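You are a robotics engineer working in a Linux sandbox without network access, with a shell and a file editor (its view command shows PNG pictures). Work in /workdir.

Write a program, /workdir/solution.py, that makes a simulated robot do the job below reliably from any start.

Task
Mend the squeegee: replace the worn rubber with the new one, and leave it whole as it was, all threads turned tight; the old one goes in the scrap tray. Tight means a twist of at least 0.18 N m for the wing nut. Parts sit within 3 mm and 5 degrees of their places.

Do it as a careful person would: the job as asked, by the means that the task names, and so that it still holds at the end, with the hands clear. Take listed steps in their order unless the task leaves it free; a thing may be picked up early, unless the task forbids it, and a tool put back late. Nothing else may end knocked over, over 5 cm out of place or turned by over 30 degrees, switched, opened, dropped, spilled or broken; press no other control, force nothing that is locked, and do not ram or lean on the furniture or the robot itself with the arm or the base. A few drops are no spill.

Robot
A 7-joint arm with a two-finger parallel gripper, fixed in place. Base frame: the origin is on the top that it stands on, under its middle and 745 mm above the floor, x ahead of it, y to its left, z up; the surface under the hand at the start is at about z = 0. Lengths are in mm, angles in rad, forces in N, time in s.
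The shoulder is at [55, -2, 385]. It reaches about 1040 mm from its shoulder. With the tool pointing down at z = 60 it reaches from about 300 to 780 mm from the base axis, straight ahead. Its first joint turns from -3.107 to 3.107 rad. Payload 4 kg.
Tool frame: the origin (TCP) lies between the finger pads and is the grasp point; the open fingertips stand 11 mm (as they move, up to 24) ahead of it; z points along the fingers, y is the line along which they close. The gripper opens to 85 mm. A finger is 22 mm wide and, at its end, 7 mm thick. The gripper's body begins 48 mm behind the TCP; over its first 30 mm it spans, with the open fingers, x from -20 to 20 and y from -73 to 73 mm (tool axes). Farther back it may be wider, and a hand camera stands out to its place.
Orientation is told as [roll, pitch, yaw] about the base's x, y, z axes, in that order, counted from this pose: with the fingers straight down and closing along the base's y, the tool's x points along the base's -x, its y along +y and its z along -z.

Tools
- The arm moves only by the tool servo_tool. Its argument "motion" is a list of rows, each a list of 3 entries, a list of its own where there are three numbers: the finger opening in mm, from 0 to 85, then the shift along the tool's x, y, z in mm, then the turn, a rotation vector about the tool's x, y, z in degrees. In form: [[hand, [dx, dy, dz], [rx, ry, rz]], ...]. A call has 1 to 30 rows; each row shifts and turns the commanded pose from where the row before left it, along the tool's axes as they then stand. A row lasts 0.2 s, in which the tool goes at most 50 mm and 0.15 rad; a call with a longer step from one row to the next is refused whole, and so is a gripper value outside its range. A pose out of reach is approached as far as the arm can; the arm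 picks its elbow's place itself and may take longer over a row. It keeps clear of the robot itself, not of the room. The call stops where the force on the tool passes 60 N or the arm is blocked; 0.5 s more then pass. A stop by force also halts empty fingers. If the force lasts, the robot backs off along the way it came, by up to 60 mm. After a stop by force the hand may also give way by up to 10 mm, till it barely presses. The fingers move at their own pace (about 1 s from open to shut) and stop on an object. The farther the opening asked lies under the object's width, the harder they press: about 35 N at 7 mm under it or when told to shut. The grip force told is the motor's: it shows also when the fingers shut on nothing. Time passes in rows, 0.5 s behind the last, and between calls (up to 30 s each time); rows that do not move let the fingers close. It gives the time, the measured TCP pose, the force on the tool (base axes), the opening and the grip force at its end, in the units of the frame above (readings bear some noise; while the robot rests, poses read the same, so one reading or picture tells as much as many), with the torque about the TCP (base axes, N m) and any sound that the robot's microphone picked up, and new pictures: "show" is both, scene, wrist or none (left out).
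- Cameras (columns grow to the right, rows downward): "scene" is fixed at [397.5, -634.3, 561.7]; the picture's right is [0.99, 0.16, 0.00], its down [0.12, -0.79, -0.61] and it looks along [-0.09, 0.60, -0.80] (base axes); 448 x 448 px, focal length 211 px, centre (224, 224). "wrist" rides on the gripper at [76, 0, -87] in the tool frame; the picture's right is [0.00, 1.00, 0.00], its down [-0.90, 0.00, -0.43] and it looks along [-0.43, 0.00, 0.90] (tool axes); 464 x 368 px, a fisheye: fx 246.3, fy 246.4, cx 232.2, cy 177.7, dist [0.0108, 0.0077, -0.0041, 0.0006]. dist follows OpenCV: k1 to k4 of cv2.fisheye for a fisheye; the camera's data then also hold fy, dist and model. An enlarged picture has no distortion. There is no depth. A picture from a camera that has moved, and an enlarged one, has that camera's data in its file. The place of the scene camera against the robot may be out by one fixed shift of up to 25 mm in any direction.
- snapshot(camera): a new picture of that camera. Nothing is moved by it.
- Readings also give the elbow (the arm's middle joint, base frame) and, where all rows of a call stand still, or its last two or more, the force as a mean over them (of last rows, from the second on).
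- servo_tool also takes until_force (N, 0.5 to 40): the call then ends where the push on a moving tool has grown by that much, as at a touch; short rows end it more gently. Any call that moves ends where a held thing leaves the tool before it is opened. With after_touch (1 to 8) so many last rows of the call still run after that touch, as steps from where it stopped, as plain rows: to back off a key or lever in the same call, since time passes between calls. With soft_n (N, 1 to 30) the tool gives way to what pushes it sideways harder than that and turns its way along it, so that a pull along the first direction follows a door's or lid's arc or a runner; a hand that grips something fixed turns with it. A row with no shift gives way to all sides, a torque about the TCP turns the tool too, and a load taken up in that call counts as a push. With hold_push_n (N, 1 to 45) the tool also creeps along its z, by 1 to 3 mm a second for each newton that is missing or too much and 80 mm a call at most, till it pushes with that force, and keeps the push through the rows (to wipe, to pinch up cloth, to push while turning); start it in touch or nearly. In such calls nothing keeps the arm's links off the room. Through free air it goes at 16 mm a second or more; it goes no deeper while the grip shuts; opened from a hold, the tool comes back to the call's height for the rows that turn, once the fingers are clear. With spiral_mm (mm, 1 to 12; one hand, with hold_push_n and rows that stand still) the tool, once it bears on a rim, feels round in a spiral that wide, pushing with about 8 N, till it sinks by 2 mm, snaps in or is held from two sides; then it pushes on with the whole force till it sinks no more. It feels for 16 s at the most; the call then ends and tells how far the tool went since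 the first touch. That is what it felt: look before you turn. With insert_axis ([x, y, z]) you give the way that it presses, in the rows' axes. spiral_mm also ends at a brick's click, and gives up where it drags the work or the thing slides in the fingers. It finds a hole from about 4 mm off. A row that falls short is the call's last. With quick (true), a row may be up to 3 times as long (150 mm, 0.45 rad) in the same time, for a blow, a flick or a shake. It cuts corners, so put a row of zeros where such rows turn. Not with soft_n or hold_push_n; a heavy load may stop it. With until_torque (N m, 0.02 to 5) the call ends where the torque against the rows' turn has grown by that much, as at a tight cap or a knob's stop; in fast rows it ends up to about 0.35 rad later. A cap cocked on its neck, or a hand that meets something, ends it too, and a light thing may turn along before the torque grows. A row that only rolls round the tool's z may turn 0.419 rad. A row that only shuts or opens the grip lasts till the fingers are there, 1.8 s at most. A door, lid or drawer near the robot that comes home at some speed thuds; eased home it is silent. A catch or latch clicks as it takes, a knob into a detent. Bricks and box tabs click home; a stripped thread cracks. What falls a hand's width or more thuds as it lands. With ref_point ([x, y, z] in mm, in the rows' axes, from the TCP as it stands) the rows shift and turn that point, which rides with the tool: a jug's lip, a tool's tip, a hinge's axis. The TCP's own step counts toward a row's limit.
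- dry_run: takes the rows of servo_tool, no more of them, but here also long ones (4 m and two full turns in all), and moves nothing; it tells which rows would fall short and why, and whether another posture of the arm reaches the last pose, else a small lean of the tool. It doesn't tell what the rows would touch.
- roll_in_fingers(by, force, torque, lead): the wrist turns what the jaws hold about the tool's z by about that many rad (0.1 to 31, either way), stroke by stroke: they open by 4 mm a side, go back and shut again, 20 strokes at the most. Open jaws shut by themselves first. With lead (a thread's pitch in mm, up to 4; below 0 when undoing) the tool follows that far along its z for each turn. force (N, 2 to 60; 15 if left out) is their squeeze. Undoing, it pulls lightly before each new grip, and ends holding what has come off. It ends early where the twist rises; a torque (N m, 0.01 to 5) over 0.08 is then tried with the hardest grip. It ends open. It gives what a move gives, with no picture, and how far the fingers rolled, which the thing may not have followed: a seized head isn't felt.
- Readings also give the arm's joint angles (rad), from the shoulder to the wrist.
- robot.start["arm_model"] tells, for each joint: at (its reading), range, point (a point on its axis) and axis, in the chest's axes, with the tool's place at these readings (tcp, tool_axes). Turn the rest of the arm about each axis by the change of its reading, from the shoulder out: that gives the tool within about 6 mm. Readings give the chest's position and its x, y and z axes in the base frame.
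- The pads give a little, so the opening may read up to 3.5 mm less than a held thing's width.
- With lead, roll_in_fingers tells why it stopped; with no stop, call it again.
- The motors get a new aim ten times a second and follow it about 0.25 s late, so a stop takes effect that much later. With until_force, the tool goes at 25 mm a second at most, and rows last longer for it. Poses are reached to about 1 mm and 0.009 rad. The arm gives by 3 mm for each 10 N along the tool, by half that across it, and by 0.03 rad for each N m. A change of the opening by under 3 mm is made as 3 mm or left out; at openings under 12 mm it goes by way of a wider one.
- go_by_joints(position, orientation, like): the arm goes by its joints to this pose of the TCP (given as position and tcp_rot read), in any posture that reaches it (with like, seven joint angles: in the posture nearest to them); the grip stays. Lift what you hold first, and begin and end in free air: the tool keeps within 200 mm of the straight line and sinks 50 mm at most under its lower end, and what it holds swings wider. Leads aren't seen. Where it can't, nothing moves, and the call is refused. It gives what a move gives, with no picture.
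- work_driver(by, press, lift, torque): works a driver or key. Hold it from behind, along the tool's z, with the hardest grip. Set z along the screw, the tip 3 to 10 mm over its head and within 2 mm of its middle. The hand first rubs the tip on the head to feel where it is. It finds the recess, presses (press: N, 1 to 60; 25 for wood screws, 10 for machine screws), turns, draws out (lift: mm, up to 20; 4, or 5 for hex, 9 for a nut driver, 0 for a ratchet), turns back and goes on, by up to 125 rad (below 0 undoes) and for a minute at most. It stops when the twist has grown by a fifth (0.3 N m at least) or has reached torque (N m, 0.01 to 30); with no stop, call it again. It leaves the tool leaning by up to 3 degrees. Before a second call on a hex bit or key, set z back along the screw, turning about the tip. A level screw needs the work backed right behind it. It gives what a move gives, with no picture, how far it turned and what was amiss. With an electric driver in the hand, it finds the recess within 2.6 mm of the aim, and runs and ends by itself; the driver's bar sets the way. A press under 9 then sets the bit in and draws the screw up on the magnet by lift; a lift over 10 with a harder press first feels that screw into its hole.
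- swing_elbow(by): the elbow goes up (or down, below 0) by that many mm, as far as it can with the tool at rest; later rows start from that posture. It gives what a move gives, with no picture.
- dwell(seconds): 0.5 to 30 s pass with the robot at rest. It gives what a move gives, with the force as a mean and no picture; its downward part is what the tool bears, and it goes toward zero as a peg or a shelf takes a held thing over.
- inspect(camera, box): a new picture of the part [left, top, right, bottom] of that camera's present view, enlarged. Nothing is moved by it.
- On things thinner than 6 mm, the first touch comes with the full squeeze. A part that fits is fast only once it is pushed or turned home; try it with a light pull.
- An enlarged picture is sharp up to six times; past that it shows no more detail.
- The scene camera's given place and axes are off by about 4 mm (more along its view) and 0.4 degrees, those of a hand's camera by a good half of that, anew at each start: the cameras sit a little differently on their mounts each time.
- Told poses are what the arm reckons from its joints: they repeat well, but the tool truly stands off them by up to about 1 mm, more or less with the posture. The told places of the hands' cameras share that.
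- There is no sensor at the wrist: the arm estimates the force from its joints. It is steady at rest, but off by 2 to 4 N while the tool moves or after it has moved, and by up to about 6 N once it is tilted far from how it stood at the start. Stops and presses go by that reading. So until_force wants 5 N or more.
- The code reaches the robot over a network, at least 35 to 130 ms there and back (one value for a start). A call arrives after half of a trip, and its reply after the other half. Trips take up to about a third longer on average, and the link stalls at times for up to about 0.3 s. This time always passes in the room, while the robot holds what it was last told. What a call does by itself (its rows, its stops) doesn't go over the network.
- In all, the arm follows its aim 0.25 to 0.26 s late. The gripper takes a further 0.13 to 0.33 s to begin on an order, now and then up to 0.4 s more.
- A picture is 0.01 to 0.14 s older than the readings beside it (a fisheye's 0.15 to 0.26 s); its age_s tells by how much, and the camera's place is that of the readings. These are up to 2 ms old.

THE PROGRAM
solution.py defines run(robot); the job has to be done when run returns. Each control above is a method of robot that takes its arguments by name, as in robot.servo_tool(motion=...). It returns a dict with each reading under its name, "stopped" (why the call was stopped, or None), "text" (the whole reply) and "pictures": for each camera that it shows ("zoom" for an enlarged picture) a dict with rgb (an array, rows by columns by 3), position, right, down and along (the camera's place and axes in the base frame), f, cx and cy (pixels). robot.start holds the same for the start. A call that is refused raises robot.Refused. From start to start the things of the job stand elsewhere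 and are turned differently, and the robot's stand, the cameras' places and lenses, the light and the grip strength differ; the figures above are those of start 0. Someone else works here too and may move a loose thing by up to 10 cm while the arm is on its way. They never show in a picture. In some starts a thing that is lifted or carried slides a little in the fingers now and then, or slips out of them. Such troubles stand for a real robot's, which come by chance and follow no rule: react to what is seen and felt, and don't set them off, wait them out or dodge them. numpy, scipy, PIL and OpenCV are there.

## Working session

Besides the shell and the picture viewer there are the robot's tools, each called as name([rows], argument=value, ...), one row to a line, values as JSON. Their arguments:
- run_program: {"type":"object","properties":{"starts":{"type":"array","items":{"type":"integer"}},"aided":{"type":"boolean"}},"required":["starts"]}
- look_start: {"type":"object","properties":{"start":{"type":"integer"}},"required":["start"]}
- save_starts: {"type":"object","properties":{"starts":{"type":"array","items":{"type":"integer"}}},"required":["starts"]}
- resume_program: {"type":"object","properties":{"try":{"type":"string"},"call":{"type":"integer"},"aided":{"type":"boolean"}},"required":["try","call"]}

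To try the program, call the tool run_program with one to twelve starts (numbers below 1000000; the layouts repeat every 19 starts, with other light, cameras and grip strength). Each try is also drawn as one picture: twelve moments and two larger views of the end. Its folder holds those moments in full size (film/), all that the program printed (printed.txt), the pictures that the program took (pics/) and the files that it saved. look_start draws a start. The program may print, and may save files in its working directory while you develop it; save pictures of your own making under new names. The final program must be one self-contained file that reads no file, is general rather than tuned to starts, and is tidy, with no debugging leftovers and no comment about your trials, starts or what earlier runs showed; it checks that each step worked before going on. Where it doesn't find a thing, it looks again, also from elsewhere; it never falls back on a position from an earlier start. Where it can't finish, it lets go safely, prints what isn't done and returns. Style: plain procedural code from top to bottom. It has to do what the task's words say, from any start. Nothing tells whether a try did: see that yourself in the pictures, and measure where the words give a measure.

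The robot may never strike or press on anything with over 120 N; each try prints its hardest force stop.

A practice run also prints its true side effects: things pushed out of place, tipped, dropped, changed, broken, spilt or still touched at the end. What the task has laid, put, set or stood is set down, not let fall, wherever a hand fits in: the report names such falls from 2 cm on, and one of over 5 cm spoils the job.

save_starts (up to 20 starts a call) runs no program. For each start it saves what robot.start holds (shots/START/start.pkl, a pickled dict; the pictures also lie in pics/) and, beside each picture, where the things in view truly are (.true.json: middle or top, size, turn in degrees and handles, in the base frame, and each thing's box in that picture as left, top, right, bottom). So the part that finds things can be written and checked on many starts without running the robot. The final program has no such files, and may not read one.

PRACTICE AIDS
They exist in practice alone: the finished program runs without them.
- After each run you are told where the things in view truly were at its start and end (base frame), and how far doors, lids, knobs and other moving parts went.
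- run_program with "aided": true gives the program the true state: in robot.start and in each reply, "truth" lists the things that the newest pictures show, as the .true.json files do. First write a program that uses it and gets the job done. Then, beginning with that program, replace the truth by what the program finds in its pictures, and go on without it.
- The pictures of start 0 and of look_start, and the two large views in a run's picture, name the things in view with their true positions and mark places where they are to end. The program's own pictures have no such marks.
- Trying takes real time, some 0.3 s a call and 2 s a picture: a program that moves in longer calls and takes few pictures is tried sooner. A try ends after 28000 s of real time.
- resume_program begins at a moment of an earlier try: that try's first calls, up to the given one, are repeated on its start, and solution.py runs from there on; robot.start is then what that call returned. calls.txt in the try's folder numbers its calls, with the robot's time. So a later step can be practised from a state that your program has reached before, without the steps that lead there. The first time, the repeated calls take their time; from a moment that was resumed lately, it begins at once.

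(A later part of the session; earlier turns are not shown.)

run_program(starts=[972,973,974,975,976,977,978,979,980,981,982,983])

```text
start 972: the program ran to its end; ended at 1394 s after 708 calls; force stops 0; side effects: none; picture: runs/041_start972/film.png
truly, at the start (base frame, mm): new rubber middle [318.0, -381.0, 5.0], turned -173.0 degrees; clamp bar middle [460.0, -135.0, 39.0], turned 0.0 degrees; wing nut middle [385.0, -135.0, 54.0], turned 0.0 degrees; wing nut middle [460.0, -135.0, 54.0], turned 0.0 degrees; wing nut middle [535.0, -135.0, 54.0], turned 0.0 degrees; worn rubber middle [460.0, -146.0, 29.0], turned 0.0 degrees; scrap top [780.0, -135.0, 4.0], turned 0.0 degrees; squeegee handle middle [460.0, -100.0, 34.0], turned 0.0 degrees; leaflet middle [379.0, 186.0, 133.0], turned -3.0 degrees; scrap tray middle [780.0, -135.0, 13.0], turned 0.0 degrees; wooden rest middle [306.0, -265.0, 8.0], turned -31.0 degrees
truly, at the end (base frame, mm): new rubber middle [461.0, -145.0, 28.0], turned 0.0 degrees; clamp bar middle [461.0, -134.0, 39.0], turned 0.0 degrees; wing nut middle [386.0, -134.0, 54.0], turned 62.0 degrees; wing nut middle [461.0, -134.0, 54.0], turned 82.0 degrees; wing nut middle [536.0, -135.0, 54.0], turned 79.0 degrees; worn rubber middle [781.0, -135.0, 9.0], turned 0.0 degrees; scrap top [780.0, -135.0, 4.0], turned 0.0 degrees; squeegee handle middle [461.0, -99.0, 34.0], turned 0.0 degrees; wooden rest middle [306.0, -265.0, 8.0], turned -31.0 degrees; leaflet middle [379.0, 186.0, 133.0], turned -3.0 degrees; scrap tray middle [780.0, -135.0, 13.0], turned 0.0 degrees
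A wing nut is tight at 0.43 N m.
A wing nut is tight at 0.36 N m.
A wing nut is tight at 0.43 N m.
The squeegee is mended.

start 973: the program ran to its end; ended at 1324 s after 693 calls; force stops 0; side effects: none; picture: runs/041_start973/film.png
truly, at the start (base frame, mm): new rubber middle [215.0, 236.0, 14.0], turned 80.0 degrees; clamp bar middle [460.0, 215.0, 39.0], turned 0.0 degrees; wing nut middle [385.0, 215.0, 54.0], turned 0.0 degrees; wing nut middle [460.0, 215.0, 54.0], turned 0.0 degrees; wing nut middle [535.0, 215.0, 54.0], turned 0.0 degrees; worn rubber middle [460.0, 204.0, 29.0], turned 0.0 degrees; scrap top [780.0, 215.0, 4.0], turned 0.0 degrees; squeegee handle middle [460.0, 250.0, 34.0], turned 0.0 degrees; leaflet middle [451.0, 559.0, 133.0], turned 2.0 degrees; scrap tray middle [780.0, 215.0, 13.0], turned 0.0 degrees
truly, at the end (base frame, mm): new rubber middle [460.0, 204.0, 28.0], turned 0.0 degrees; clamp bar middle [460.0, 215.0, 39.0], turned 0.0 degrees; wing nut middle [384.0, 215.0, 54.0], turned 137.0 degrees; wing nut middle [459.0, 215.0, 54.0], turned 127.0 degrees; wing nut middle [534.0, 214.0, 54.0], turned 122.0 degrees; worn rubber middle [782.0, 218.0, 9.0], turned 0.0 degrees; scrap top [780.0, 215.0, 4.0], turned 0.0 degrees; squeegee handle middle [459.0, 250.0, 34.0], turned 0.0 degrees; leaflet middle [451.0, 559.0, 133.0], turned 2.0 degrees; scrap tray middle [780.0, 215.0, 13.0], turned 0.0 degrees; wooden rest middle [89.0, 182.0, 8.0], turned -6.0 degrees
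A wing nut is tight at 0.36 N m.
A wing nut is tight at 0.35 N m.
A wing nut is tight at 0.38 N m.
The squeegee is mended.

start 974: the program ran to its end; ended at 1395 s after 742 calls; force stops 0; side effects: none; picture: runs/041_start974/film.png
truly, at the start (base frame, mm): new rubber middle [294.0, 277.0, 14.0], turned -81.0 degrees; clamp bar middle [460.0, 215.0, 39.0], turned 0.0 degrees; wing nut middle [385.0, 215.0, 54.0], turned 0.0 degrees; wing nut middle [460.0, 215.0, 54.0], turned 0.0 degrees; wing nut middle [535.0, 215.0, 54.0], turned 0.0 degrees; worn rubber middle [460.0, 204.0, 29.0], turned 0.0 degrees; scrap top [780.0, 215.0, 4.0], turned 0.0 degrees; squeegee handle middle [460.0, 250.0, 34.0], turned 0.0 degrees; leaflet middle [546.0, 528.0, 133.0], turned 5.0 degrees
truly, at the end (base frame, mm): new rubber middle [460.0, 204.0, 28.0], turned 0.0 degrees; clamp bar middle [460.0, 215.0, 39.0], turned 0.0 degrees; wing nut middle [385.0, 215.0, 54.0], turned 140.0 degrees; wing nut middle [460.0, 215.0, 54.0], turned 131.0 degrees; wing nut middle [535.0, 214.0, 54.0], turned 124.0 degrees; worn rubber middle [781.0, 217.0, 9.0], turned 0.0 degrees; scrap top [780.0, 215.0, 4.0], turned 0.0 degrees; squeegee handle middle [460.0, 250.0, 34.0], turned 0.0 degrees; leaflet middle [546.0, 528.0, 133.0], turned 5.0 degrees; wooden rest middle [140.0, 194.0, 8.0], turned 0.0 degrees; scrap tray middle [780.0, 215.0, 13.0], turned 0.0 degrees
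A wing nut is tight at 0.35 N m.
A wing nut is tight at 0.39 N m.
A wing nut is tight at 0.38 N m.
The squeegee is mended.

start 975: the program ran to its end; ended at 1417 s after 773 calls; force stops 0; side effects: none; picture: runs/041_start975/film.png
truly, at the start (base frame, mm): new rubber middle [105.0, 243.0, 21.0], turned 4.0 degrees; clamp bar middle [460.0, 215.0, 39.0], turned 0.0 degrees; wing nut middle [385.0, 215.0, 54.0], turned 0.0 degrees; wing nut middle [460.0, 215.0, 54.0], turned 0.0 degrees; wing nut middle [535.0, 215.0, 54.0], turned 0.0 degrees; worn rubber middle [460.0, 204.0, 29.0], turned 0.0 degrees; scrap top [780.0, 215.0, 4.0], turned 0.0 degrees; squeegee handle middle [460.0, 250.0, 34.0], turned 0.0 degrees
truly, at the end (base frame, mm): new rubber middle [460.0, 205.0, 28.0], turned 0.0 degrees; clamp bar middle [460.0, 216.0, 39.0], turned 0.0 degrees; wing nut middle [384.0, 215.0, 54.0], turned 134.0 degrees; wing nut middle [459.0, 215.0, 54.0], turned 129.0 degrees; wing nut middle [534.0, 215.0, 54.0], turned 123.0 degrees; worn rubber middle [780.0, 219.0, 9.0], turned 0.0 degrees; scrap top [780.0, 215.0, 4.0], turned 0.0 degrees; squeegee handle middle [460.0, 251.0, 34.0], turned 0.0 degrees; leaflet middle [417.0, 443.0, 133.0], turned 7.0 degrees; scrap tray middle [780.0, 215.0, 13.0], turned 0.0 degrees; wooden rest middle [105.0, 243.0, 8.0], turned 4.0 degrees
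A wing nut is tight at 0.44 N m.
A wing nut is tight at 0.36 N m.
A wing nut is tight at 0.43 N m.
The squeegee is mended.

start 976: the program ran to its end; ended at 1304 s after 676 calls; force stops 0; side effects: none; picture: runs/041_start976/film.png
truly, at the start (base frame, mm): new rubber middle [243.0, -351.0, 5.0], turned 165.0 degrees; clamp bar middle [460.0, -235.0, 39.0], turned 0.0 degrees; wing nut middle [385.0, -235.0, 54.0], turned 0.0 degrees; wing nut middle [460.0, -235.0, 54.0], turned 0.0 degrees; wing nut middle [535.0, -235.0, 54.0], turned 0.0 degrees; worn rubber middle [460.0, -246.0, 29.0], turned 0.0 degrees; scrap top [780.0, -235.0, 4.0], turned 0.0 degrees; squeegee handle middle [460.0, -200.0, 34.0], turned 0.0 degrees; leaflet middle [454.0, 69.0, 133.0], turned -13.0 degrees; wooden rest middle [140.0, -256.0, 8.0], turned 0.0 degrees
truly, at the end (base frame, mm): new rubber middle [460.0, -246.0, 28.0], turned 0.0 degrees; clamp bar middle [461.0, -235.0, 39.0], turned 0.0 degrees; wing nut middle [385.0, -235.0, 54.0], turned 72.0 degrees; wing nut middle [460.0, -235.0, 54.0], turned 70.0 degrees; wing nut middle [535.0, -236.0, 54.0], turned 71.0 degrees; worn rubber middle [781.0, -234.0, 9.0], turned 0.0 degrees; scrap top [780.0, -235.0, 4.0], turned 0.0 degrees; squeegee handle middle [460.0, -200.0, 34.0], turned 0.0 degrees; leaflet middle [454.0, 69.0, 133.0], turned -13.0 degrees; scrap tray middle [780.0, -235.0, 13.0], turned 0.0 degrees; wooden rest middle [140.0, -256.0, 8.0], turned 0.0 degrees
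A wing nut is tight at 0.32 N m.
A wing nut is tight at 0.35 N m.
A wing nut is tight at 0.42 N m.
The squeegee is mended.

start 977: the program ran to its end; ended at 1364 s after 694 calls; force stops 0; side effects: none; picture: runs/041_start977/film.png
truly, at the start (base frame, mm): new rubber middle [828.0, 259.0, 21.0], turned -160.0 degrees; clamp bar middle [490.0, 235.0, 39.0], turned 180.0 degrees; wing nut middle [565.0, 235.0, 54.0], turned 180.0 degrees; wing nut middle [490.0, 235.0, 54.0], turned 180.0 degrees; wing nut middle [415.0, 235.0, 54.0], turned 180.0 degrees; worn rubber middle [490.0, 246.0, 29.0], turned 180.0 degrees; scrap top [170.0, 235.0, 4.0], turned 180.0 degrees; scrap tray middle [170.0, 235.0, 13.0], turned 180.0 degrees
truly, at the end (base frame, mm): new rubber middle [490.0, 245.0, 28.0], turned 179.0 degrees; clamp bar middle [491.0, 235.0, 39.0], turned 179.0 degrees; wing nut middle [565.0, 234.0, 54.0], turned -58.0 degrees; wing nut middle [490.0, 235.0, 54.0], turned -57.0 degrees; wing nut middle [415.0, 235.0, 54.0], turned -51.0 degrees; worn rubber middle [167.0, 234.0, 9.0], turned -180.0 degrees; scrap top [170.0, 235.0, 4.0], turned 180.0 degrees; squeegee handle middle [490.0, 199.0, 34.0], turned 180.0 degrees; leaflet middle [538.0, -99.0, 133.0], turned -176.0 degrees; scrap tray middle [170.0, 235.0, 13.0], turned 180.0 degrees; wooden rest middle [828.0, 258.0, 8.0], turned -160.0 degrees
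A wing nut is tight at 0.45 N m.
A wing nut is tight at 0.47 N m.
A wing nut is tight at 0.38 N m.
The squeegee is mended.

start 978: the program ran to its end; ended at 1316 s after 721 calls; force stops 0; side effects: none; picture: runs/041_start978/film.png
truly, at the start (base frame, mm): new rubber middle [187.0, -309.0, 21.0], turned -10.0 degrees; clamp bar middle [410.0, -185.0, 39.0], turned 0.0 degrees; wing nut middle [335.0, -185.0, 54.0], turned 0.0 degrees; wing nut middle [410.0, -185.0, 54.0], turned 0.0 degrees; wing nut middle [485.0, -185.0, 54.0], turned 0.0 degrees; worn rubber middle [410.0, -196.0, 29.0], turned 0.0 degrees; wooden rest middle [187.0, -309.0, 8.0], turned -10.0 degrees; squeegee handle middle [410.0, -150.0, 34.0], turned 0.0 degrees
truly, at the end (base frame, mm): new rubber middle [410.0, -195.0, 28.0], turned 0.0 degrees; clamp bar middle [411.0, -184.0, 39.0], turned 0.0 degrees; wing nut middle [335.0, -185.0, 54.0], turned 74.0 degrees; wing nut middle [410.0, -185.0, 54.0], turned 75.0 degrees; wing nut middle [485.0, -185.0, 54.0], turned 78.0 degrees; worn rubber middle [733.0, -183.0, 9.0], turned 0.0 degrees; scrap top [730.0, -185.0, 4.0], turned 0.0 degrees; squeegee handle middle [410.0, -149.0, 34.0], turned 0.0 degrees; leaflet middle [447.0, 101.0, 133.0], turned 4.0 degrees; wooden rest middle [187.0, -308.0, 8.0], turned -10.0 degrees; scrap tray middle [730.0, -185.0, 13.0], turned 0.0 degrees
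A wing nut is tight at 0.35 N m.
A wing nut is tight at 0.43 N m.
A wing nut is tight at 0.44 N m.
The squeegee is mended.

start 979: the program ran to its end; ended at 1354 s after 684 calls; force stops 0; side effects: none; picture: runs/041_start979/film.png
truly, at the start (base frame, mm): new rubber middle [152.0, 268.0, 16.0], turned 163.0 degrees; clamp bar middle [460.0, 215.0, 39.0], turned 0.0 degrees; wing nut middle [385.0, 215.0, 54.0], turned 0.0 degrees; wing nut middle [460.0, 215.0, 54.0], turned 0.0 degrees; wing nut middle [535.0, 215.0, 54.0], turned 0.0 degrees; worn rubber middle [460.0, 204.0, 29.0], turned 0.0 degrees; scrap top [780.0, 215.0, 4.0], turned 0.0 degrees; leaflet middle [562.0, 505.0, 133.0], turned 4.0 degrees; squeegee handle middle [460.0, 250.0, 34.0], turned 0.0 degrees; wooden rest middle [132.0, 319.0, 8.0], turned -20.0 degrees
truly, at the end (base frame, mm): new rubber middle [460.0, 203.0, 28.0], turned 0.0 degrees; clamp bar middle [460.0, 215.0, 39.0], turned 0.0 degrees; wing nut middle [385.0, 215.0, 54.0], turned 117.0 degrees; wing nut middle [460.0, 215.0, 54.0], turned 116.0 degrees; wing nut middle [535.0, 214.0, 54.0], turned 109.0 degrees; worn rubber middle [781.0, 217.0, 9.0], turned 0.0 degrees; scrap top [781.0, 215.0, 4.0], turned 0.0 degrees; squeegee handle middle [460.0, 250.0, 34.0], turned 0.0 degrees; leaflet middle [562.0, 505.0, 133.0], turned 4.0 degrees; scrap tray middle [781.0, 215.0, 13.0], turned 0.0 degrees; wooden rest middle [132.0, 318.0, 8.0], turned -20.0 degrees
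A wing nut is tight at 0.54 N m.
A wing nut is tight at 0.54 N m.
A wing nut is tight at 0.53 N m.
The squeegee is mended.

start 980: the program ran to its end; ended at 1407 s after 785 calls; force stops 0; side effects: none; picture: runs/041_start980/film.png
truly, at the start (base frame, mm): new rubber middle [386.0, 207.0, 5.0], turned 76.0 degrees; clamp bar middle [285.0, 360.0, 39.0], turned 90.0 degrees; wing nut middle [285.0, 285.0, 54.0], turned 90.0 degrees; wing nut middle [285.0, 360.0, 54.0], turned 90.0 degrees; wing nut middle [285.0, 435.0, 54.0], turned 90.0 degrees; worn rubber middle [296.0, 360.0, 29.0], turned 90.0 degrees; scrap top [285.0, 680.0, 4.0], turned 90.0 degrees; squeegee handle middle [249.0, 360.0, 34.0], turned 90.0 degrees; wooden rest middle [314.0, 52.0, 8.0], turned 98.0 degrees; leaflet middle [-7.0, 455.0, 133.0], turned 70.0 degrees
truly, at the end (base frame, mm): new rubber middle [296.0, 360.0, 28.0], turned 90.0 degrees; clamp bar middle [285.0, 360.0, 39.0], turned 90.0 degrees; wing nut middle [284.0, 285.0, 54.0], turned 156.0 degrees; wing nut middle [285.0, 360.0, 54.0], turned 154.0 degrees; wing nut middle [285.0, 435.0, 54.0], turned 165.0 degrees; worn rubber middle [284.0, 681.0, 9.0], turned 90.0 degrees; scrap top [285.0, 680.0, 4.0], turned 90.0 degrees; squeegee handle middle [249.0, 360.0, 34.0], turned 90.0 degrees; leaflet middle [-7.0, 455.0, 133.0], turned 70.0 degrees; wooden rest middle [314.0, 52.0, 8.0], turned 98.0 degrees; scrap tray middle [285.0, 680.0, 13.0], turned 90.0 degrees
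A wing nut is tight at 0.38 N m.
A wing nut is tight at 0.48 N m.
A wing nut is tight at 0.36 N m.
The squeegee is mended.

start 981: the program ran to its end; ended at 1400 s after 706 calls; force stops 0; side effects: none; picture: runs/041_start981/film.png
truly, at the start (base frame, mm): new rubber middle [197.0, -297.0, 5.0], turned -164.0 degrees; clamp bar middle [460.0, -185.0, 39.0], turned 0.0 degrees; wing nut middle [385.0, -185.0, 54.0], turned 0.0 degrees; worn rubber middle [460.0, -196.0, 29.0], turned 0.0 degrees; scrap top [780.0, -185.0, 4.0], turned 0.0 degrees; wooden rest middle [140.0, -206.0, 8.0], turned 0.0 degrees
truly, at the end (base frame, mm): new rubber middle [460.0, -196.0, 28.0], turned 0.0 degrees; clamp bar middle [460.0, -185.0, 39.0], turned 0.0 degrees; wing nut middle [384.0, -185.0, 54.0], turned 60.0 degrees; wing nut middle [459.0, -185.0, 54.0], turned 76.0 degrees; wing nut middle [534.0, -186.0, 54.0], turned 73.0 degrees; worn rubber middle [782.0, -182.0, 9.0], turned 0.0 degrees; scrap top [781.0, -185.0, 4.0], turned 0.0 degrees; squeegee handle middle [459.0, -150.0, 34.0], turned 0.0 degrees; leaflet middle [412.0, 94.0, 133.0], turned -9.0 degrees; wooden rest middle [140.0, -206.0, 8.0], turned 0.0 degrees; scrap tray middle [781.0, -185.0, 13.0], turned 0.0 degrees
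A wing nut is tight at 0.48 N m.
A wing nut is tight at 0.39 N m.
A wing nut is tight at 0.43 N m.
The squeegee is mended.

start 982: the program ran to its end; ended at 1351 s after 694 calls; force stops 0; side effects: none; picture: runs/041_start982/film.png
truly, at the start (base frame, mm): new rubber middle [142.0, -297.0, 21.0], turned 2.0 degrees; clamp bar middle [460.0, -235.0, 39.0], turned 0.0 degrees; wing nut middle [385.0, -235.0, 54.0], turned 0.0 degrees; wing nut middle [460.0, -235.0, 54.0], turned 0.0 degrees; wing nut middle [535.0, -235.0, 54.0], turned 0.0 degrees; worn rubber middle [460.0, -246.0, 29.0], turned 0.0 degrees; scrap top [780.0, -235.0, 4.0], turned 0.0 degrees; leaflet middle [593.0, 81.0, 133.0], turned 0.0 degrees; squeegee handle middle [460.0, -200.0, 34.0], turned 0.0 degrees; scrap tray middle [780.0, -235.0, 13.0], turned 0.0 degrees
truly, at the end (base frame, mm): new rubber middle [461.0, -245.0, 28.0], turned 0.0 degrees; clamp bar middle [461.0, -235.0, 39.0], turned 0.0 degrees; wing nut middle [385.0, -235.0, 54.0], turned 69.0 degrees; wing nut middle [460.0, -235.0, 54.0], turned 74.0 degrees; wing nut middle [535.0, -236.0, 54.0], turned 69.0 degrees; worn rubber middle [780.0, -231.0, 9.0], turned -1.0 degrees; scrap top [779.0, -232.0, 4.0], turned -1.0 degrees; squeegee handle middle [460.0, -200.0, 34.0], turned 0.0 degrees; leaflet middle [593.0, 81.0, 133.0], turned 0.0 degrees; scrap tray middle [779.0, -232.0, 13.0], turned -1.0 degrees; wooden rest middle [142.0, -296.0, 8.0], turned 2.0 degrees
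A wing nut is tight at 0.34 N m.
A wing nut is tight at 0.33 N m.
A wing nut is tight at 0.43 N m.
The squeegee is mended.

start 983: the program ran to its end; ended at 1515 s after 858 calls; force stops 0; side effects: none; picture: runs/041_start983/film.png
truly, at the start (base frame, mm): new rubber middle [188.0, -353.0, 5.0], turned 2.0 degrees; clamp bar middle [410.0, -235.0, 39.0], turned 0.0 degrees; wing nut middle [335.0, -235.0, 54.0], turned 0.0 degrees; wing nut middle [410.0, -235.0, 54.0], turned 0.0 degrees; wing nut middle [485.0, -235.0, 54.0], turned 0.0 degrees; worn rubber middle [410.0, -246.0, 29.0], turned 0.0 degrees; scrap top [730.0, -235.0, 4.0], turned 0.0 degrees; leaflet middle [448.0, 94.0, 133.0], turned -7.0 degrees; squeegee handle middle [410.0, -200.0, 34.0], turned 0.0 degrees; scrap tray middle [730.0, -235.0, 13.0], turned 0.0 degrees
truly, at the end (base frame, mm): new rubber middle [410.0, -246.0, 28.0], turned -1.0 degrees; clamp bar middle [411.0, -235.0, 39.0], turned -1.0 degrees; wing nut middle [335.0, -235.0, 54.0], turned -118.0 degrees; wing nut middle [410.0, -235.0, 54.0], turned 57.0 degrees; wing nut middle [485.0, -236.0, 54.0], turned 72.0 degrees; worn rubber middle [732.0, -235.0, 9.0], turned 0.0 degrees; scrap top [730.0, -235.0, 4.0], turned 0.0 degrees; squeegee handle middle [410.0, -200.0, 34.0], turned 0.0 degrees; leaflet middle [448.0, 94.0, 133.0], turned -7.0 degrees; scrap tray middle [730.0, -235.0, 13.0], turned 0.0 degrees; wooden rest middle [90.0, -256.0, 8.0], turned 0.0 degrees
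Lost hold of a wing nut.
Missed a wing nut.
A wing nut is tight at 0.36 N m.
A wing nut is tight at 0.52 N m.
A wing nut is tight at 0.41 N m.
The squeegee is mended.
```

run_program(starts=[984,985,986,987,988,989,990,991])

```text
start 984: the program ran to its end; ended at 1376 s after 718 calls; force stops 0; side effects: none; picture: runs/042_start984/film.png
truly, at the start (base frame, mm): new rubber middle [240.0, -306.0, 5.0], turned 175.0 degrees; clamp bar middle [460.0, -185.0, 39.0], turned 0.0 degrees; wing nut middle [385.0, -185.0, 54.0], turned 0.0 degrees; wing nut middle [460.0, -185.0, 54.0], turned 0.0 degrees; wing nut middle [535.0, -185.0, 54.0], turned 0.0 degrees; worn rubber middle [460.0, -196.0, 29.0], turned 0.0 degrees; scrap top [780.0, -185.0, 4.0], turned 0.0 degrees; leaflet middle [399.0, 63.0, 133.0], turned 0.0 degrees; squeegee handle middle [460.0, -150.0, 34.0], turned 0.0 degrees
truly, at the end (base frame, mm): new rubber middle [460.0, -196.0, 28.0], turned 0.0 degrees; clamp bar middle [460.0, -185.0, 39.0], turned 0.0 degrees; wing nut middle [384.0, -185.0, 54.0], turned 63.0 degrees; wing nut middle [459.0, -185.0, 54.0], turned -108.0 degrees; wing nut middle [534.0, -186.0, 54.0], turned 78.0 degrees; worn rubber middle [781.0, -184.0, 9.0], turned 1.0 degrees; scrap top [781.0, -185.0, 4.0], turned 0.0 degrees; squeegee handle middle [460.0, -150.0, 34.0], turned 0.0 degrees; leaflet middle [399.0, 63.0, 133.0], turned 0.0 degrees; scrap tray middle [781.0, -185.0, 13.0], turned 0.0 degrees; wooden rest middle [140.0, -206.0, 8.0], turned 0.0 degrees
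A wing nut is tight at 0.44 N m.
A wing nut is tight at 0.41 N m.
A wing nut is tight at 0.38 N m.
The squeegee is mended.

start 985: the program ran to its end; ended at 1440 s after 757 calls; force stops 0; side effects: none; picture: runs/042_start985/film.png
truly, at the start (base frame, mm): new rubber middle [807.0, 276.0, 21.0], turned -173.0 degrees; clamp bar middle [490.0, 235.0, 39.0], turned 180.0 degrees; wing nut middle [490.0, 235.0, 54.0], turned 180.0 degrees; wing nut middle [415.0, 235.0, 54.0], turned 180.0 degrees; worn rubber middle [490.0, 246.0, 29.0], turned 180.0 degrees; scrap top [170.0, 235.0, 4.0], turned 180.0 degrees; scrap tray middle [170.0, 235.0, 13.0], turned 180.0 degrees; squeegee handle middle [490.0, 199.0, 34.0], turned 180.0 degrees
truly, at the end (base frame, mm): new rubber middle [490.0, 245.0, 28.0], turned 180.0 degrees; clamp bar middle [490.0, 235.0, 39.0], turned 179.0 degrees; wing nut middle [565.0, 234.0, 54.0], turned -55.0 degrees; wing nut middle [490.0, 235.0, 54.0], turned -55.0 degrees; wing nut middle [415.0, 235.0, 54.0], turned -52.0 degrees; worn rubber middle [168.0, 234.0, 9.0], turned -180.0 degrees; scrap top [170.0, 235.0, 4.0], turned 180.0 degrees; squeegee handle middle [490.0, 199.0, 34.0], turned 180.0 degrees; leaflet middle [476.0, -38.0, 133.0], turned 165.0 degrees; scrap tray middle [170.0, 235.0, 13.0], turned 180.0 degrees; wooden rest middle [808.0, 275.0, 8.0], turned -173.0 degrees
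A wing nut is tight at 0.47 N m.
A wing nut is tight at 0.53 N m.
A wing nut is tight at 0.38 N m.
The squeegee is mended.

start 986: the program ran to its end; ended at 1406 s after 726 calls; force stops 0; side effects: none; picture: runs/042_start986/film.png
truly, at the start (base frame, mm): new rubber middle [146.0, -267.0, 5.0], turned -20.0 degrees; clamp bar middle [460.0, -185.0, 39.0], turned 0.0 degrees; wing nut middle [385.0, -185.0, 54.0], turned 0.0 degrees; wing nut middle [460.0, -185.0, 54.0], turned 0.0 degrees; wing nut middle [535.0, -185.0, 54.0], turned 0.0 degrees; worn rubber middle [460.0, -196.0, 29.0], turned 0.0 degrees; scrap top [780.0, -185.0, 4.0], turned 0.0 degrees; squeegee handle middle [460.0, -150.0, 34.0], turned 0.0 degrees; leaflet middle [426.0, 92.0, 133.0], turned -15.0 degrees; scrap tray middle [780.0, -185.0, 13.0], turned 0.0 degrees
truly, at the end (base frame, mm): new rubber middle [460.0, -196.0, 28.0], turned -1.0 degrees; clamp bar middle [460.0, -184.0, 39.0], turned 0.0 degrees; wing nut middle [385.0, -185.0, 54.0], turned 69.0 degrees; wing nut middle [460.0, -185.0, 54.0], turned 73.0 degrees; wing nut middle [535.0, -186.0, 54.0], turned 75.0 degrees; worn rubber middle [780.0, -184.0, 9.0], turned 1.0 degrees; scrap top [780.0, -187.0, 4.0], turned 1.0 degrees; squeegee handle middle [460.0, -150.0, 34.0], turned 0.0 degrees; leaflet middle [426.0, 92.0, 133.0], turned -15.0 degrees; wooden rest middle [157.0, -192.0, 8.0], turned -9.0 degrees; scrap tray middle [780.0, -187.0, 13.0], turned 1.0 degrees
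A wing nut is tight at 0.55 N m.
A wing nut is tight at 0.66 N m.
A wing nut is tight at 0.51 N m.
The squeegee is mended.

start 987: the program ran to its end; ended at 1422 s after 758 calls; force stops 0; side effects: none; picture: runs/042_start987/film.png
truly, at the start (base frame, mm): new rubber middle [224.0, -245.0, 7.0], turned -133.0 degrees; clamp bar middle [456.0, 124.0, 39.0], turned 45.0 degrees; wing nut middle [403.0, 71.0, 54.0], turned 45.0 degrees; wing nut middle [456.0, 124.0, 54.0], turned 45.0 degrees; wing nut middle [509.0, 177.0, 54.0], turned 45.0 degrees; worn rubber middle [464.0, 116.0, 29.0], turned 45.0 degrees; scrap top [682.0, 350.0, 4.0], turned 45.0 degrees; squeegee handle middle [431.0, 149.0, 34.0], turned 45.0 degrees; wooden rest middle [252.0, -151.0, 8.0], turned 35.0 degrees
truly, at the end (base frame, mm): new rubber middle [464.0, 116.0, 28.0], turned 45.0 degrees; clamp bar middle [456.0, 124.0, 39.0], turned 45.0 degrees; wing nut middle [402.0, 71.0, 54.0], turned 118.0 degrees; wing nut middle [456.0, 123.0, 54.0], turned 115.0 degrees; wing nut middle [509.0, 176.0, 54.0], turned 122.0 degrees; worn rubber middle [683.0, 351.0, 9.0], turned 45.0 degrees; scrap top [683.0, 350.0, 4.0], turned 45.0 degrees; squeegee handle middle [431.0, 149.0, 34.0], turned 45.0 degrees; leaflet middle [325.0, 375.0, 133.0], turned 44.0 degrees; scrap tray middle [683.0, 350.0, 13.0], turned 45.0 degrees; wooden rest middle [252.0, -151.0, 8.0], turned 35.0 degrees
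Missed the new rubber.
Missed the clamp bar.
A wing nut is tight at 0.34 N m.
A wing nut is tight at 0.44 N m.
A wing nut is tight at 0.35 N m.
The squeegee is mended.

start 988: the program ran to its end; ended at 1365 s after 761 calls; force stops 0; side effects: none; picture: runs/042_start988/film.png
truly, at the start (base frame, mm): new rubber middle [48.0, -285.0, 14.0], turned -118.0 degrees; clamp bar middle [360.0, -235.0, 39.0], turned 0.0 degrees; wing nut middle [285.0, -235.0, 54.0], turned 0.0 degrees; wing nut middle [360.0, -235.0, 54.0], turned 0.0 degrees; wing nut middle [435.0, -235.0, 54.0], turned 0.0 degrees; worn rubber middle [360.0, -246.0, 29.0], turned 0.0 degrees; scrap top [680.0, -235.0, 4.0], turned 0.0 degrees; squeegee handle middle [360.0, -200.0, 34.0], turned 0.0 degrees; scrap tray middle [680.0, -235.0, 13.0], turned 0.0 degrees
truly, at the end (base frame, mm): new rubber middle [360.0, -245.0, 28.0], turned -1.0 degrees; clamp bar middle [359.0, -235.0, 39.0], turned 0.0 degrees; wing nut middle [284.0, -235.0, 54.0], turned 49.0 degrees; wing nut middle [359.0, -235.0, 54.0], turned 59.0 degrees; wing nut middle [434.0, -236.0, 54.0], turned 63.0 degrees; worn rubber middle [680.0, -233.0, 9.0], turned 0.0 degrees; scrap top [680.0, -235.0, 4.0], turned 0.0 degrees; squeegee handle middle [360.0, -200.0, 34.0], turned 0.0 degrees; leaflet middle [380.0, 82.0, 133.0], turned 8.0 degrees; scrap tray middle [680.0, -235.0, 13.0], turned 0.0 degrees; wooden rest middle [0.0, -193.0, 8.0], turned 7.0 degrees
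Missed the new rubber.
A wing nut is tight at 0.48 N m.
A wing nut is tight at 0.39 N m.
A wing nut is tight at 0.37 N m.
The squeegee is mended.

start 989: the program ran to its end; ended at 1454 s after 757 calls; force stops 0; side effects: none; picture: runs/042_start989/film.png
truly, at the start (base frame, mm): new rubber middle [179.0, 306.0, 21.0], turned 1.0 degrees; clamp bar middle [460.0, 215.0, 39.0], turned 0.0 degrees; wing nut middle [385.0, 215.0, 54.0], turned 0.0 degrees; wing nut middle [460.0, 215.0, 54.0], turned 0.0 degrees; worn rubber middle [460.0, 204.0, 29.0], turned 0.0 degrees; scrap top [780.0, 215.0, 4.0], turned 0.0 degrees; leaflet middle [543.0, 459.0, 133.0], turned -2.0 degrees; wooden rest middle [179.0, 306.0, 8.0], turned 1.0 degrees; squeegee handle middle [460.0, 250.0, 34.0], turned 0.0 degrees
truly, at the end (base frame, mm): new rubber middle [461.0, 203.0, 28.0], turned 0.0 degrees; clamp bar middle [461.0, 215.0, 39.0], turned 0.0 degrees; wing nut middle [385.0, 215.0, 54.0], turned 133.0 degrees; wing nut middle [460.0, 215.0, 54.0], turned 129.0 degrees; wing nut middle [535.0, 214.0, 54.0], turned 123.0 degrees; worn rubber middle [781.0, 217.0, 9.0], turned 0.0 degrees; scrap top [781.0, 215.0, 4.0], turned 0.0 degrees; squeegee handle middle [460.0, 250.0, 34.0], turned 0.0 degrees; leaflet middle [543.0, 459.0, 133.0], turned -2.0 degrees; wooden rest middle [179.0, 306.0, 8.0], turned 2.0 degrees; scrap tray middle [781.0, 215.0, 13.0], turned 0.0 degrees
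A wing nut is tight at 0.42 N m.
A wing nut is tight at 0.43 N m.
A wing nut is tight at 0.51 N m.
The squeegee is mended.

start 990: the program ran to its end; ended at 1471 s after 790 calls; force stops 0; side effects: none; picture: runs/042_start990/film.png
truly, at the start (base frame, mm): new rubber middle [200.0, 301.0, 14.0], turned 91.0 degrees; clamp bar middle [360.0, 215.0, 39.0], turned 0.0 degrees; wing nut middle [285.0, 215.0, 54.0], turned 0.0 degrees; wing nut middle [360.0, 215.0, 54.0], turned 0.0 degrees; wing nut middle [435.0, 215.0, 54.0], turned 0.0 degrees; worn rubber middle [360.0, 204.0, 29.0], turned 0.0 degrees; scrap top [680.0, 215.0, 4.0], turned 0.0 degrees; squeegee handle middle [360.0, 250.0, 34.0], turned 0.0 degrees; leaflet middle [481.0, 485.0, 133.0], turned 6.0 degrees; scrap tray middle [680.0, 215.0, 13.0], turned 0.0 degrees; wooden rest middle [40.0, 194.0, 8.0], turned 0.0 degrees
truly, at the end (base frame, mm): new rubber middle [359.0, 205.0, 28.0], turned 0.0 degrees; clamp bar middle [360.0, 216.0, 39.0], turned 0.0 degrees; wing nut middle [284.0, 215.0, 54.0], turned 148.0 degrees; wing nut middle [359.0, 215.0, 54.0], turned 135.0 degrees; wing nut middle [434.0, 214.0, 54.0], turned 128.0 degrees; worn rubber middle [683.0, 218.0, 9.0], turned 0.0 degrees; scrap top [681.0, 216.0, 4.0], turned 0.0 degrees; squeegee handle middle [359.0, 250.0, 34.0], turned 0.0 degrees; leaflet middle [481.0, 485.0, 133.0], turned 6.0 degrees; scrap tray middle [681.0, 216.0, 13.0], turned 0.0 degrees; wooden rest middle [40.0, 194.0, 8.0], turned 0.0 degrees
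Missed the new rubber.
Missed the new rubber.
Missed the new rubber.
A wing nut is tight at 0.35 N m.
A wing nut is tight at 0.54 N m.
A wing nut is tight at 0.45 N m.
The squeegee is mended.

start 991: the program ran to its end; ended at 1361 s after 707 calls; force stops 0; side effects: none; picture: runs/042_start991/film.png
truly, at the start (base frame, mm): new rubber middle [318.0, -381.0, 5.0], turned -173.0 degrees; clamp bar middle [460.0, -135.0, 39.0], turned 0.0 degrees; wing nut middle [385.0, -135.0, 54.0], turned 0.0 degrees; wing nut middle [460.0, -135.0, 54.0], turned 0.0 degrees; wing nut middle [535.0, -135.0, 54.0], turned 0.0 degrees; worn rubber middle [460.0, -146.0, 29.0], turned 0.0 degrees; scrap top [780.0, -135.0, 4.0], turned 0.0 degrees; wooden rest middle [306.0, -265.0, 8.0], turned -31.0 degrees
truly, at the end (base frame, mm): new rubber middle [460.0, -146.0, 28.0], turned 0.0 degrees; clamp bar middle [460.0, -136.0, 39.0], turned 0.0 degrees; wing nut middle [385.0, -135.0, 54.0], turned 73.0 degrees; wing nut middle [460.0, -135.0, 54.0], turned 72.0 degrees; wing nut middle [535.0, -136.0, 54.0], turned 79.0 degrees; worn rubber middle [781.0, -132.0, 9.0], turned 0.0 degrees; scrap top [780.0, -135.0, 4.0], turned 0.0 degrees; squeegee handle middle [460.0, -100.0, 34.0], turned 0.0 degrees; wooden rest middle [306.0, -265.0, 8.0], turned -31.0 degrees; leaflet middle [379.0, 186.0, 133.0], turned -3.0 degrees; scrap tray middle [780.0, -135.0, 13.0], turned 0.0 degrees
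A wing nut is tight at 0.32 N m.
A wing nut is tight at 0.61 N m.
A wing nut is tight at 0.45 N m.
The squeegee is mended.
```

```bash
cd /workdir && cmp solution.py old/final_v41.py && echo same_as_tested && python3 -m py_compile solution.py && wc solution.py && ls -la solution.py && ls -d runs/04[12]* && grep -nE "open\(|truth|pickle|imwrite|np\.load|np\.save" solution.py; echo ---; cat runs/042_start990/printed.txt
```

```text
same_as_tested
 1481  9429 68868 solution.py
-rw-r--r-- 1 agent agent 68868 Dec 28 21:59 solution.py
runs/041_start972
runs/041_start973
runs/041_start974
runs/041_start975
runs/041_start976
runs/041_start977
runs/041_start978
runs/041_start979
runs/041_start980
runs/041_start981
runs/041_start982
runs/041_start983
runs/042_start984
runs/042_start985
runs/042_start986
runs/042_start987
runs/042_start988
runs/042_start989
runs/042_start990
runs/042_start991
---
Missed the new rubber.
Missed the new rubber.
Missed the new rubber.
A wing nut is tight at 0.35 N m.
A wing nut is tight at 0.54 N m.
A wing nut is tight at 0.45 N m.
The squeegee is mended.
```

```bash
cd /workdir && ls runs/042_start990 && for d in runs/041_* runs/042_*; do echo "== $d"; grep -iE "miss|slip|drop|lost|not done|again|fail" $d/printed.txt | head -8; tail -n 2 $d/printed.txt; done
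```

```text
calls.txt
film
film.png
pics
printed.txt
solution.py
== runs/041_start972
A wing nut is tight at 0.43 N m.
The squeegee is mended.
== runs/041_start973
A wing nut is tight at 0.38 N m.
The squeegee is mended.
== runs/041_start974
A wing nut is tight at 0.38 N m.
The squeegee is mended.
== runs/041_start975
A wing nut is tight at 0.43 N m.
The squeegee is mended.
== runs/041_start976
A wing nut is tight at 0.42 N m.
The squeegee is mended.
== runs/041_start977
A wing nut is tight at 0.38 N m.
The squeegee is mended.
== runs/041_start978
A wing nut is tight at 0.44 N m.
The squeegee is mended.
== runs/041_start979
A wing nut is tight at 0.53 N m.
The squeegee is mended.
== runs/041_start980
A wing nut is tight at 0.36 N m.
The squeegee is mended.
== runs/041_start981
A wing nut is tight at 0.43 N m.
The squeegee is mended.
== runs/041_start982
A wing nut is tight at 0.43 N m.
The squeegee is mended.
== runs/041_start983
Lost hold of a wing nut.
Missed a wing nut.
A wing nut is tight at 0.41 N m.
The squeegee is mended.
== runs/042_start984
A wing nut is tight at 0.38 N m.
The squeegee is mended.
== runs/042_start985
A wing nut is tight at 0.38 N m.
The squeegee is mended.
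== runs/042_start986
A wing nut is tight at 0.51 N m.
The squeegee is mended.
== runs/042_start987
Missed the new rubber.
Missed the clamp bar.
A wing nut is tight at 0.35 N m.
The squeegee is mended.
== runs/042_start988
Missed the new rubber.
A wing nut is tight at 0.37 N m.
The squeegee is mended.
== runs/042_start989
A wing nut is tight at 0.51 N m.
The squeegee is mended.
== runs/042_start990
Missed the new rubber.
Missed the new rubber.
Missed the new rubber.
A wing nut is tight at 0.45 N m.
The squeegee is mended.
== runs/042_start991
A wing nut is tight at 0.45 N m.
The squeegee is mended.
```

View /workdir/runs/042_start990/film.png

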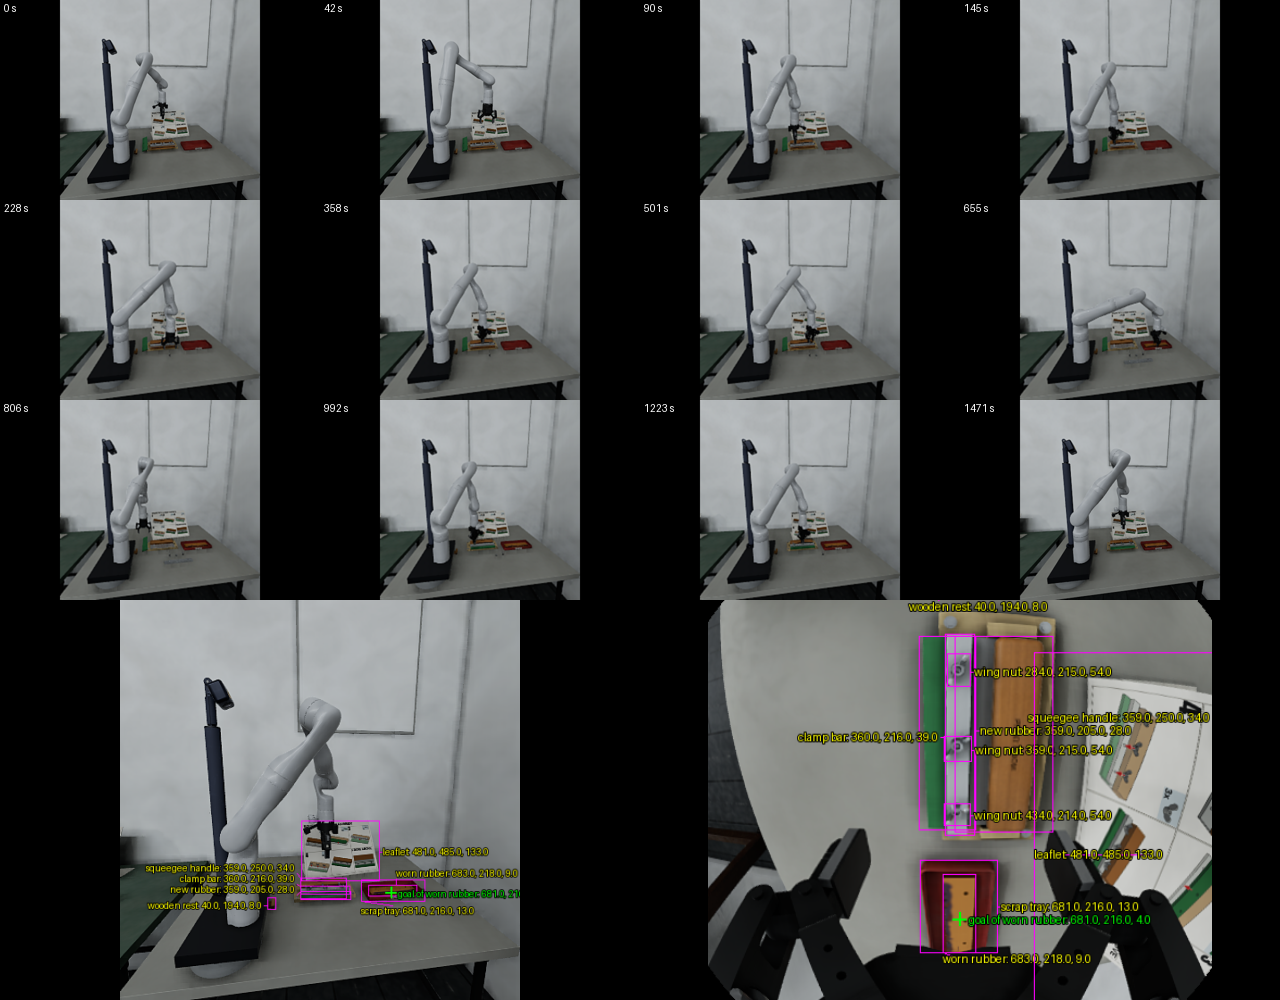

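```bash
cd /workdir && grep -n "Missed" solution.py; grep -n "^def " solution.py; for d in runs/041_* runs/042_*; do cmp -s $d/solution.py solution.py || echo "differs $d"; done; wc -l runs/042_start990/calls.txt; head -5 runs/042_start990/calls.txt | cut -c1-300
```

```text
949:    print(f"Missed {thing['name']}.")
18:def first(items):
22:def wrap(angle):
26:def rot(vector):
30:def rotvec(R):
34:def pose(p, R):
40:def shift(x, y, z):
44:def turn(x, y, z):
48:def twist(x):
52:def untwist(T):
56:def flat(p, yaw):
60:def upright(p, yaw):
65:def raised(T, dz):
69:def apply(T, points):
73:def yaw_of(T):
77:def tilt_of(T):
81:def near(A, B, distance, angle):
85:def here():
90:def tip_length(opening):
95:def lean_and_yaw(T):
101:def wrist_centre(T):
105:def bearing(T):
109:def wrist_roll(T):
114:def facing(p, roll):
119:def present_roll():
124:def begin(robot):
132:def run_rows(rows, **options):
142:def rows_through(poses, hand):
153:def line(A, B, step):
159:def move(T, step=30.0, **options):
163:def grip(hand):
168:def roll_rows(angle, rise, hand, pace=0.4):
176:def route(A, B, step, bulge):
198:def shape(groups=(), faces=(), solids=()):
203:def placed(part, T):
209:def joined(*parts):
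214:def solid(points):
218:def block(xs, ys, zs):
222:def straight(a, b, n, radius=0.0):
228:def ring(centre, radius, n):
233:def round_outline(a, b, n, radius):
237:def patch(xs, ys, z, colour):
241:def slab_shape(name, ys, thickness, bore, lanes, colour, levels):
256:def hub_shape():
264:def nut_shape():
279:def stud_shape():
286:def body_shape():
295:def tray_shape():
303:def whole_shape():
311:def hand_corners(opening):
321:def hand_outline(opening):
349:def set_up_cameras(pictures):
359:def make_view(picture, camera):
367:def wide_view(camera):
372:def look(points, camera="wrist"):
384:def dyed(view, points):
391:def around(T, radius):
395:def camera_of(view):
399:def project(view, points):
408:def sample(view, points):
414:def colour_classes(rgb):
421:def unhidden(points, eye, solids):
430:def in_picture(view, points):
435:def visible(part, T, view, framed=True):
450:def edge_offsets(view, edges, reach):
469:def edge_strength(slope, rgb):
473:def refine(part, guess, views, freedom, reaches):
491:def core_shows(part, T, views):
498:def agreement(part, T, views, reach=0.35):
517:def plan_maps(view, centre, cells, cell):
531:def sweep(part, guesses, view, reach, cell, count):
567:def spun(part, T, stances=(np.eye(4),)):
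572:def polish(part, T, views, freedom, reach):
587:def best_fit(part, guesses, view, reach, cell, freedom, tries=8):
594:def colour_spots(view, colour):
616:def at(x, y, z):
620:def on_bench(T):
624:def in_work_area(T):
629:def loose_solids(but):
633:def obstacles(but):
637:def gaps(points, solids):
642:def leeway(T):
649:def hand_track(T, opening):
654:def clearance(T, opening, solids):
659:def strain(T, opening, solids):
664:def over(T, distance):
672:def load_points():
677:def way_to(T, hand):
699:def go_to(T, hand):
706:def untangle():
723:def travel(T):
732:def spot_squeegee():
746:def find_squeegee():
757:def assembly(rubber, *, bar=False, nuts=False):
764:def calibrate():
788:def measure_squeegee(model):
800:def look_around(T, radius):
805:def grazed(thing, T, views):
811:def study(thing, guess):
835:def at_rest(thing, score, T, views):
845:def is_other(thing, T):
849:def search(thing):
870:def locate(thing, hints=()):
881:def find(thing, hints=()):
887:def add_thing(part, T):
892:def discover(part, colour):
901:def bare_place(x, y, half_x, half_y):
924:def in_reach(T, opening):
930:def take(thing, grasps):
954:def holding():
966:def let_go(opening):
972:def give_up_load():
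980:def lift(height):
987:def carry(T):
992:def lower(T, height, force):
1000:def outline(thing):
1005:def wedged(thing):
1012:def free_stroke(T, way, solids):
1017:def rake(thing):
1044:def shove(slab):
1067:def check_hold(slab):
1083:def slab_grasps(slab):
1094:def slide_on_studs(slab, goal):
1108:def hover(slab, place):
1112:def set_down(slab, place):
1118:def by_studs(T):
1122:def draw_up(slab):
1131:def transfer(slab, goals):
1163:def on_stud(N):
1168:def take_by_wings(nut, level):
1174:def stroke(grip_point, way, pace=0.4, **options):
1191:def on_wings():
1195:def felt_twist():
1199:def sight_stud(nut, seat):
1207:def comes_off():
1217:def unscrew(nut):
1234:def nut_grasps(nut):
1254:def between_pads(nut, T, margin):
1261:def free_grasps(nut):
1277:def pick_up_nut(nut, grasps):
1285:def stand_nut(nut, place):
1301:def park_nut(nut):
1326:def set_on_stud(nut, seat):
1345:def borne_twist():
1352:def comes_tight(nut):
1371:def screw_down(nut, grip_point):
1391:def park_slab(slab, x, y):
1400:def scrap(rubber, tray):
1410:def fit_slab(slab, level, below):
1421:def fit_nut(nut, x):
1439:def mend(done):
1471:def run(robot):
790 runs/042_start990/calls.txt
1 1.5 s servo_tool
2 2.5 s dwell
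3 2.6 s snapshot
4 3.7 s dwell
5 3.8 s inspect
```

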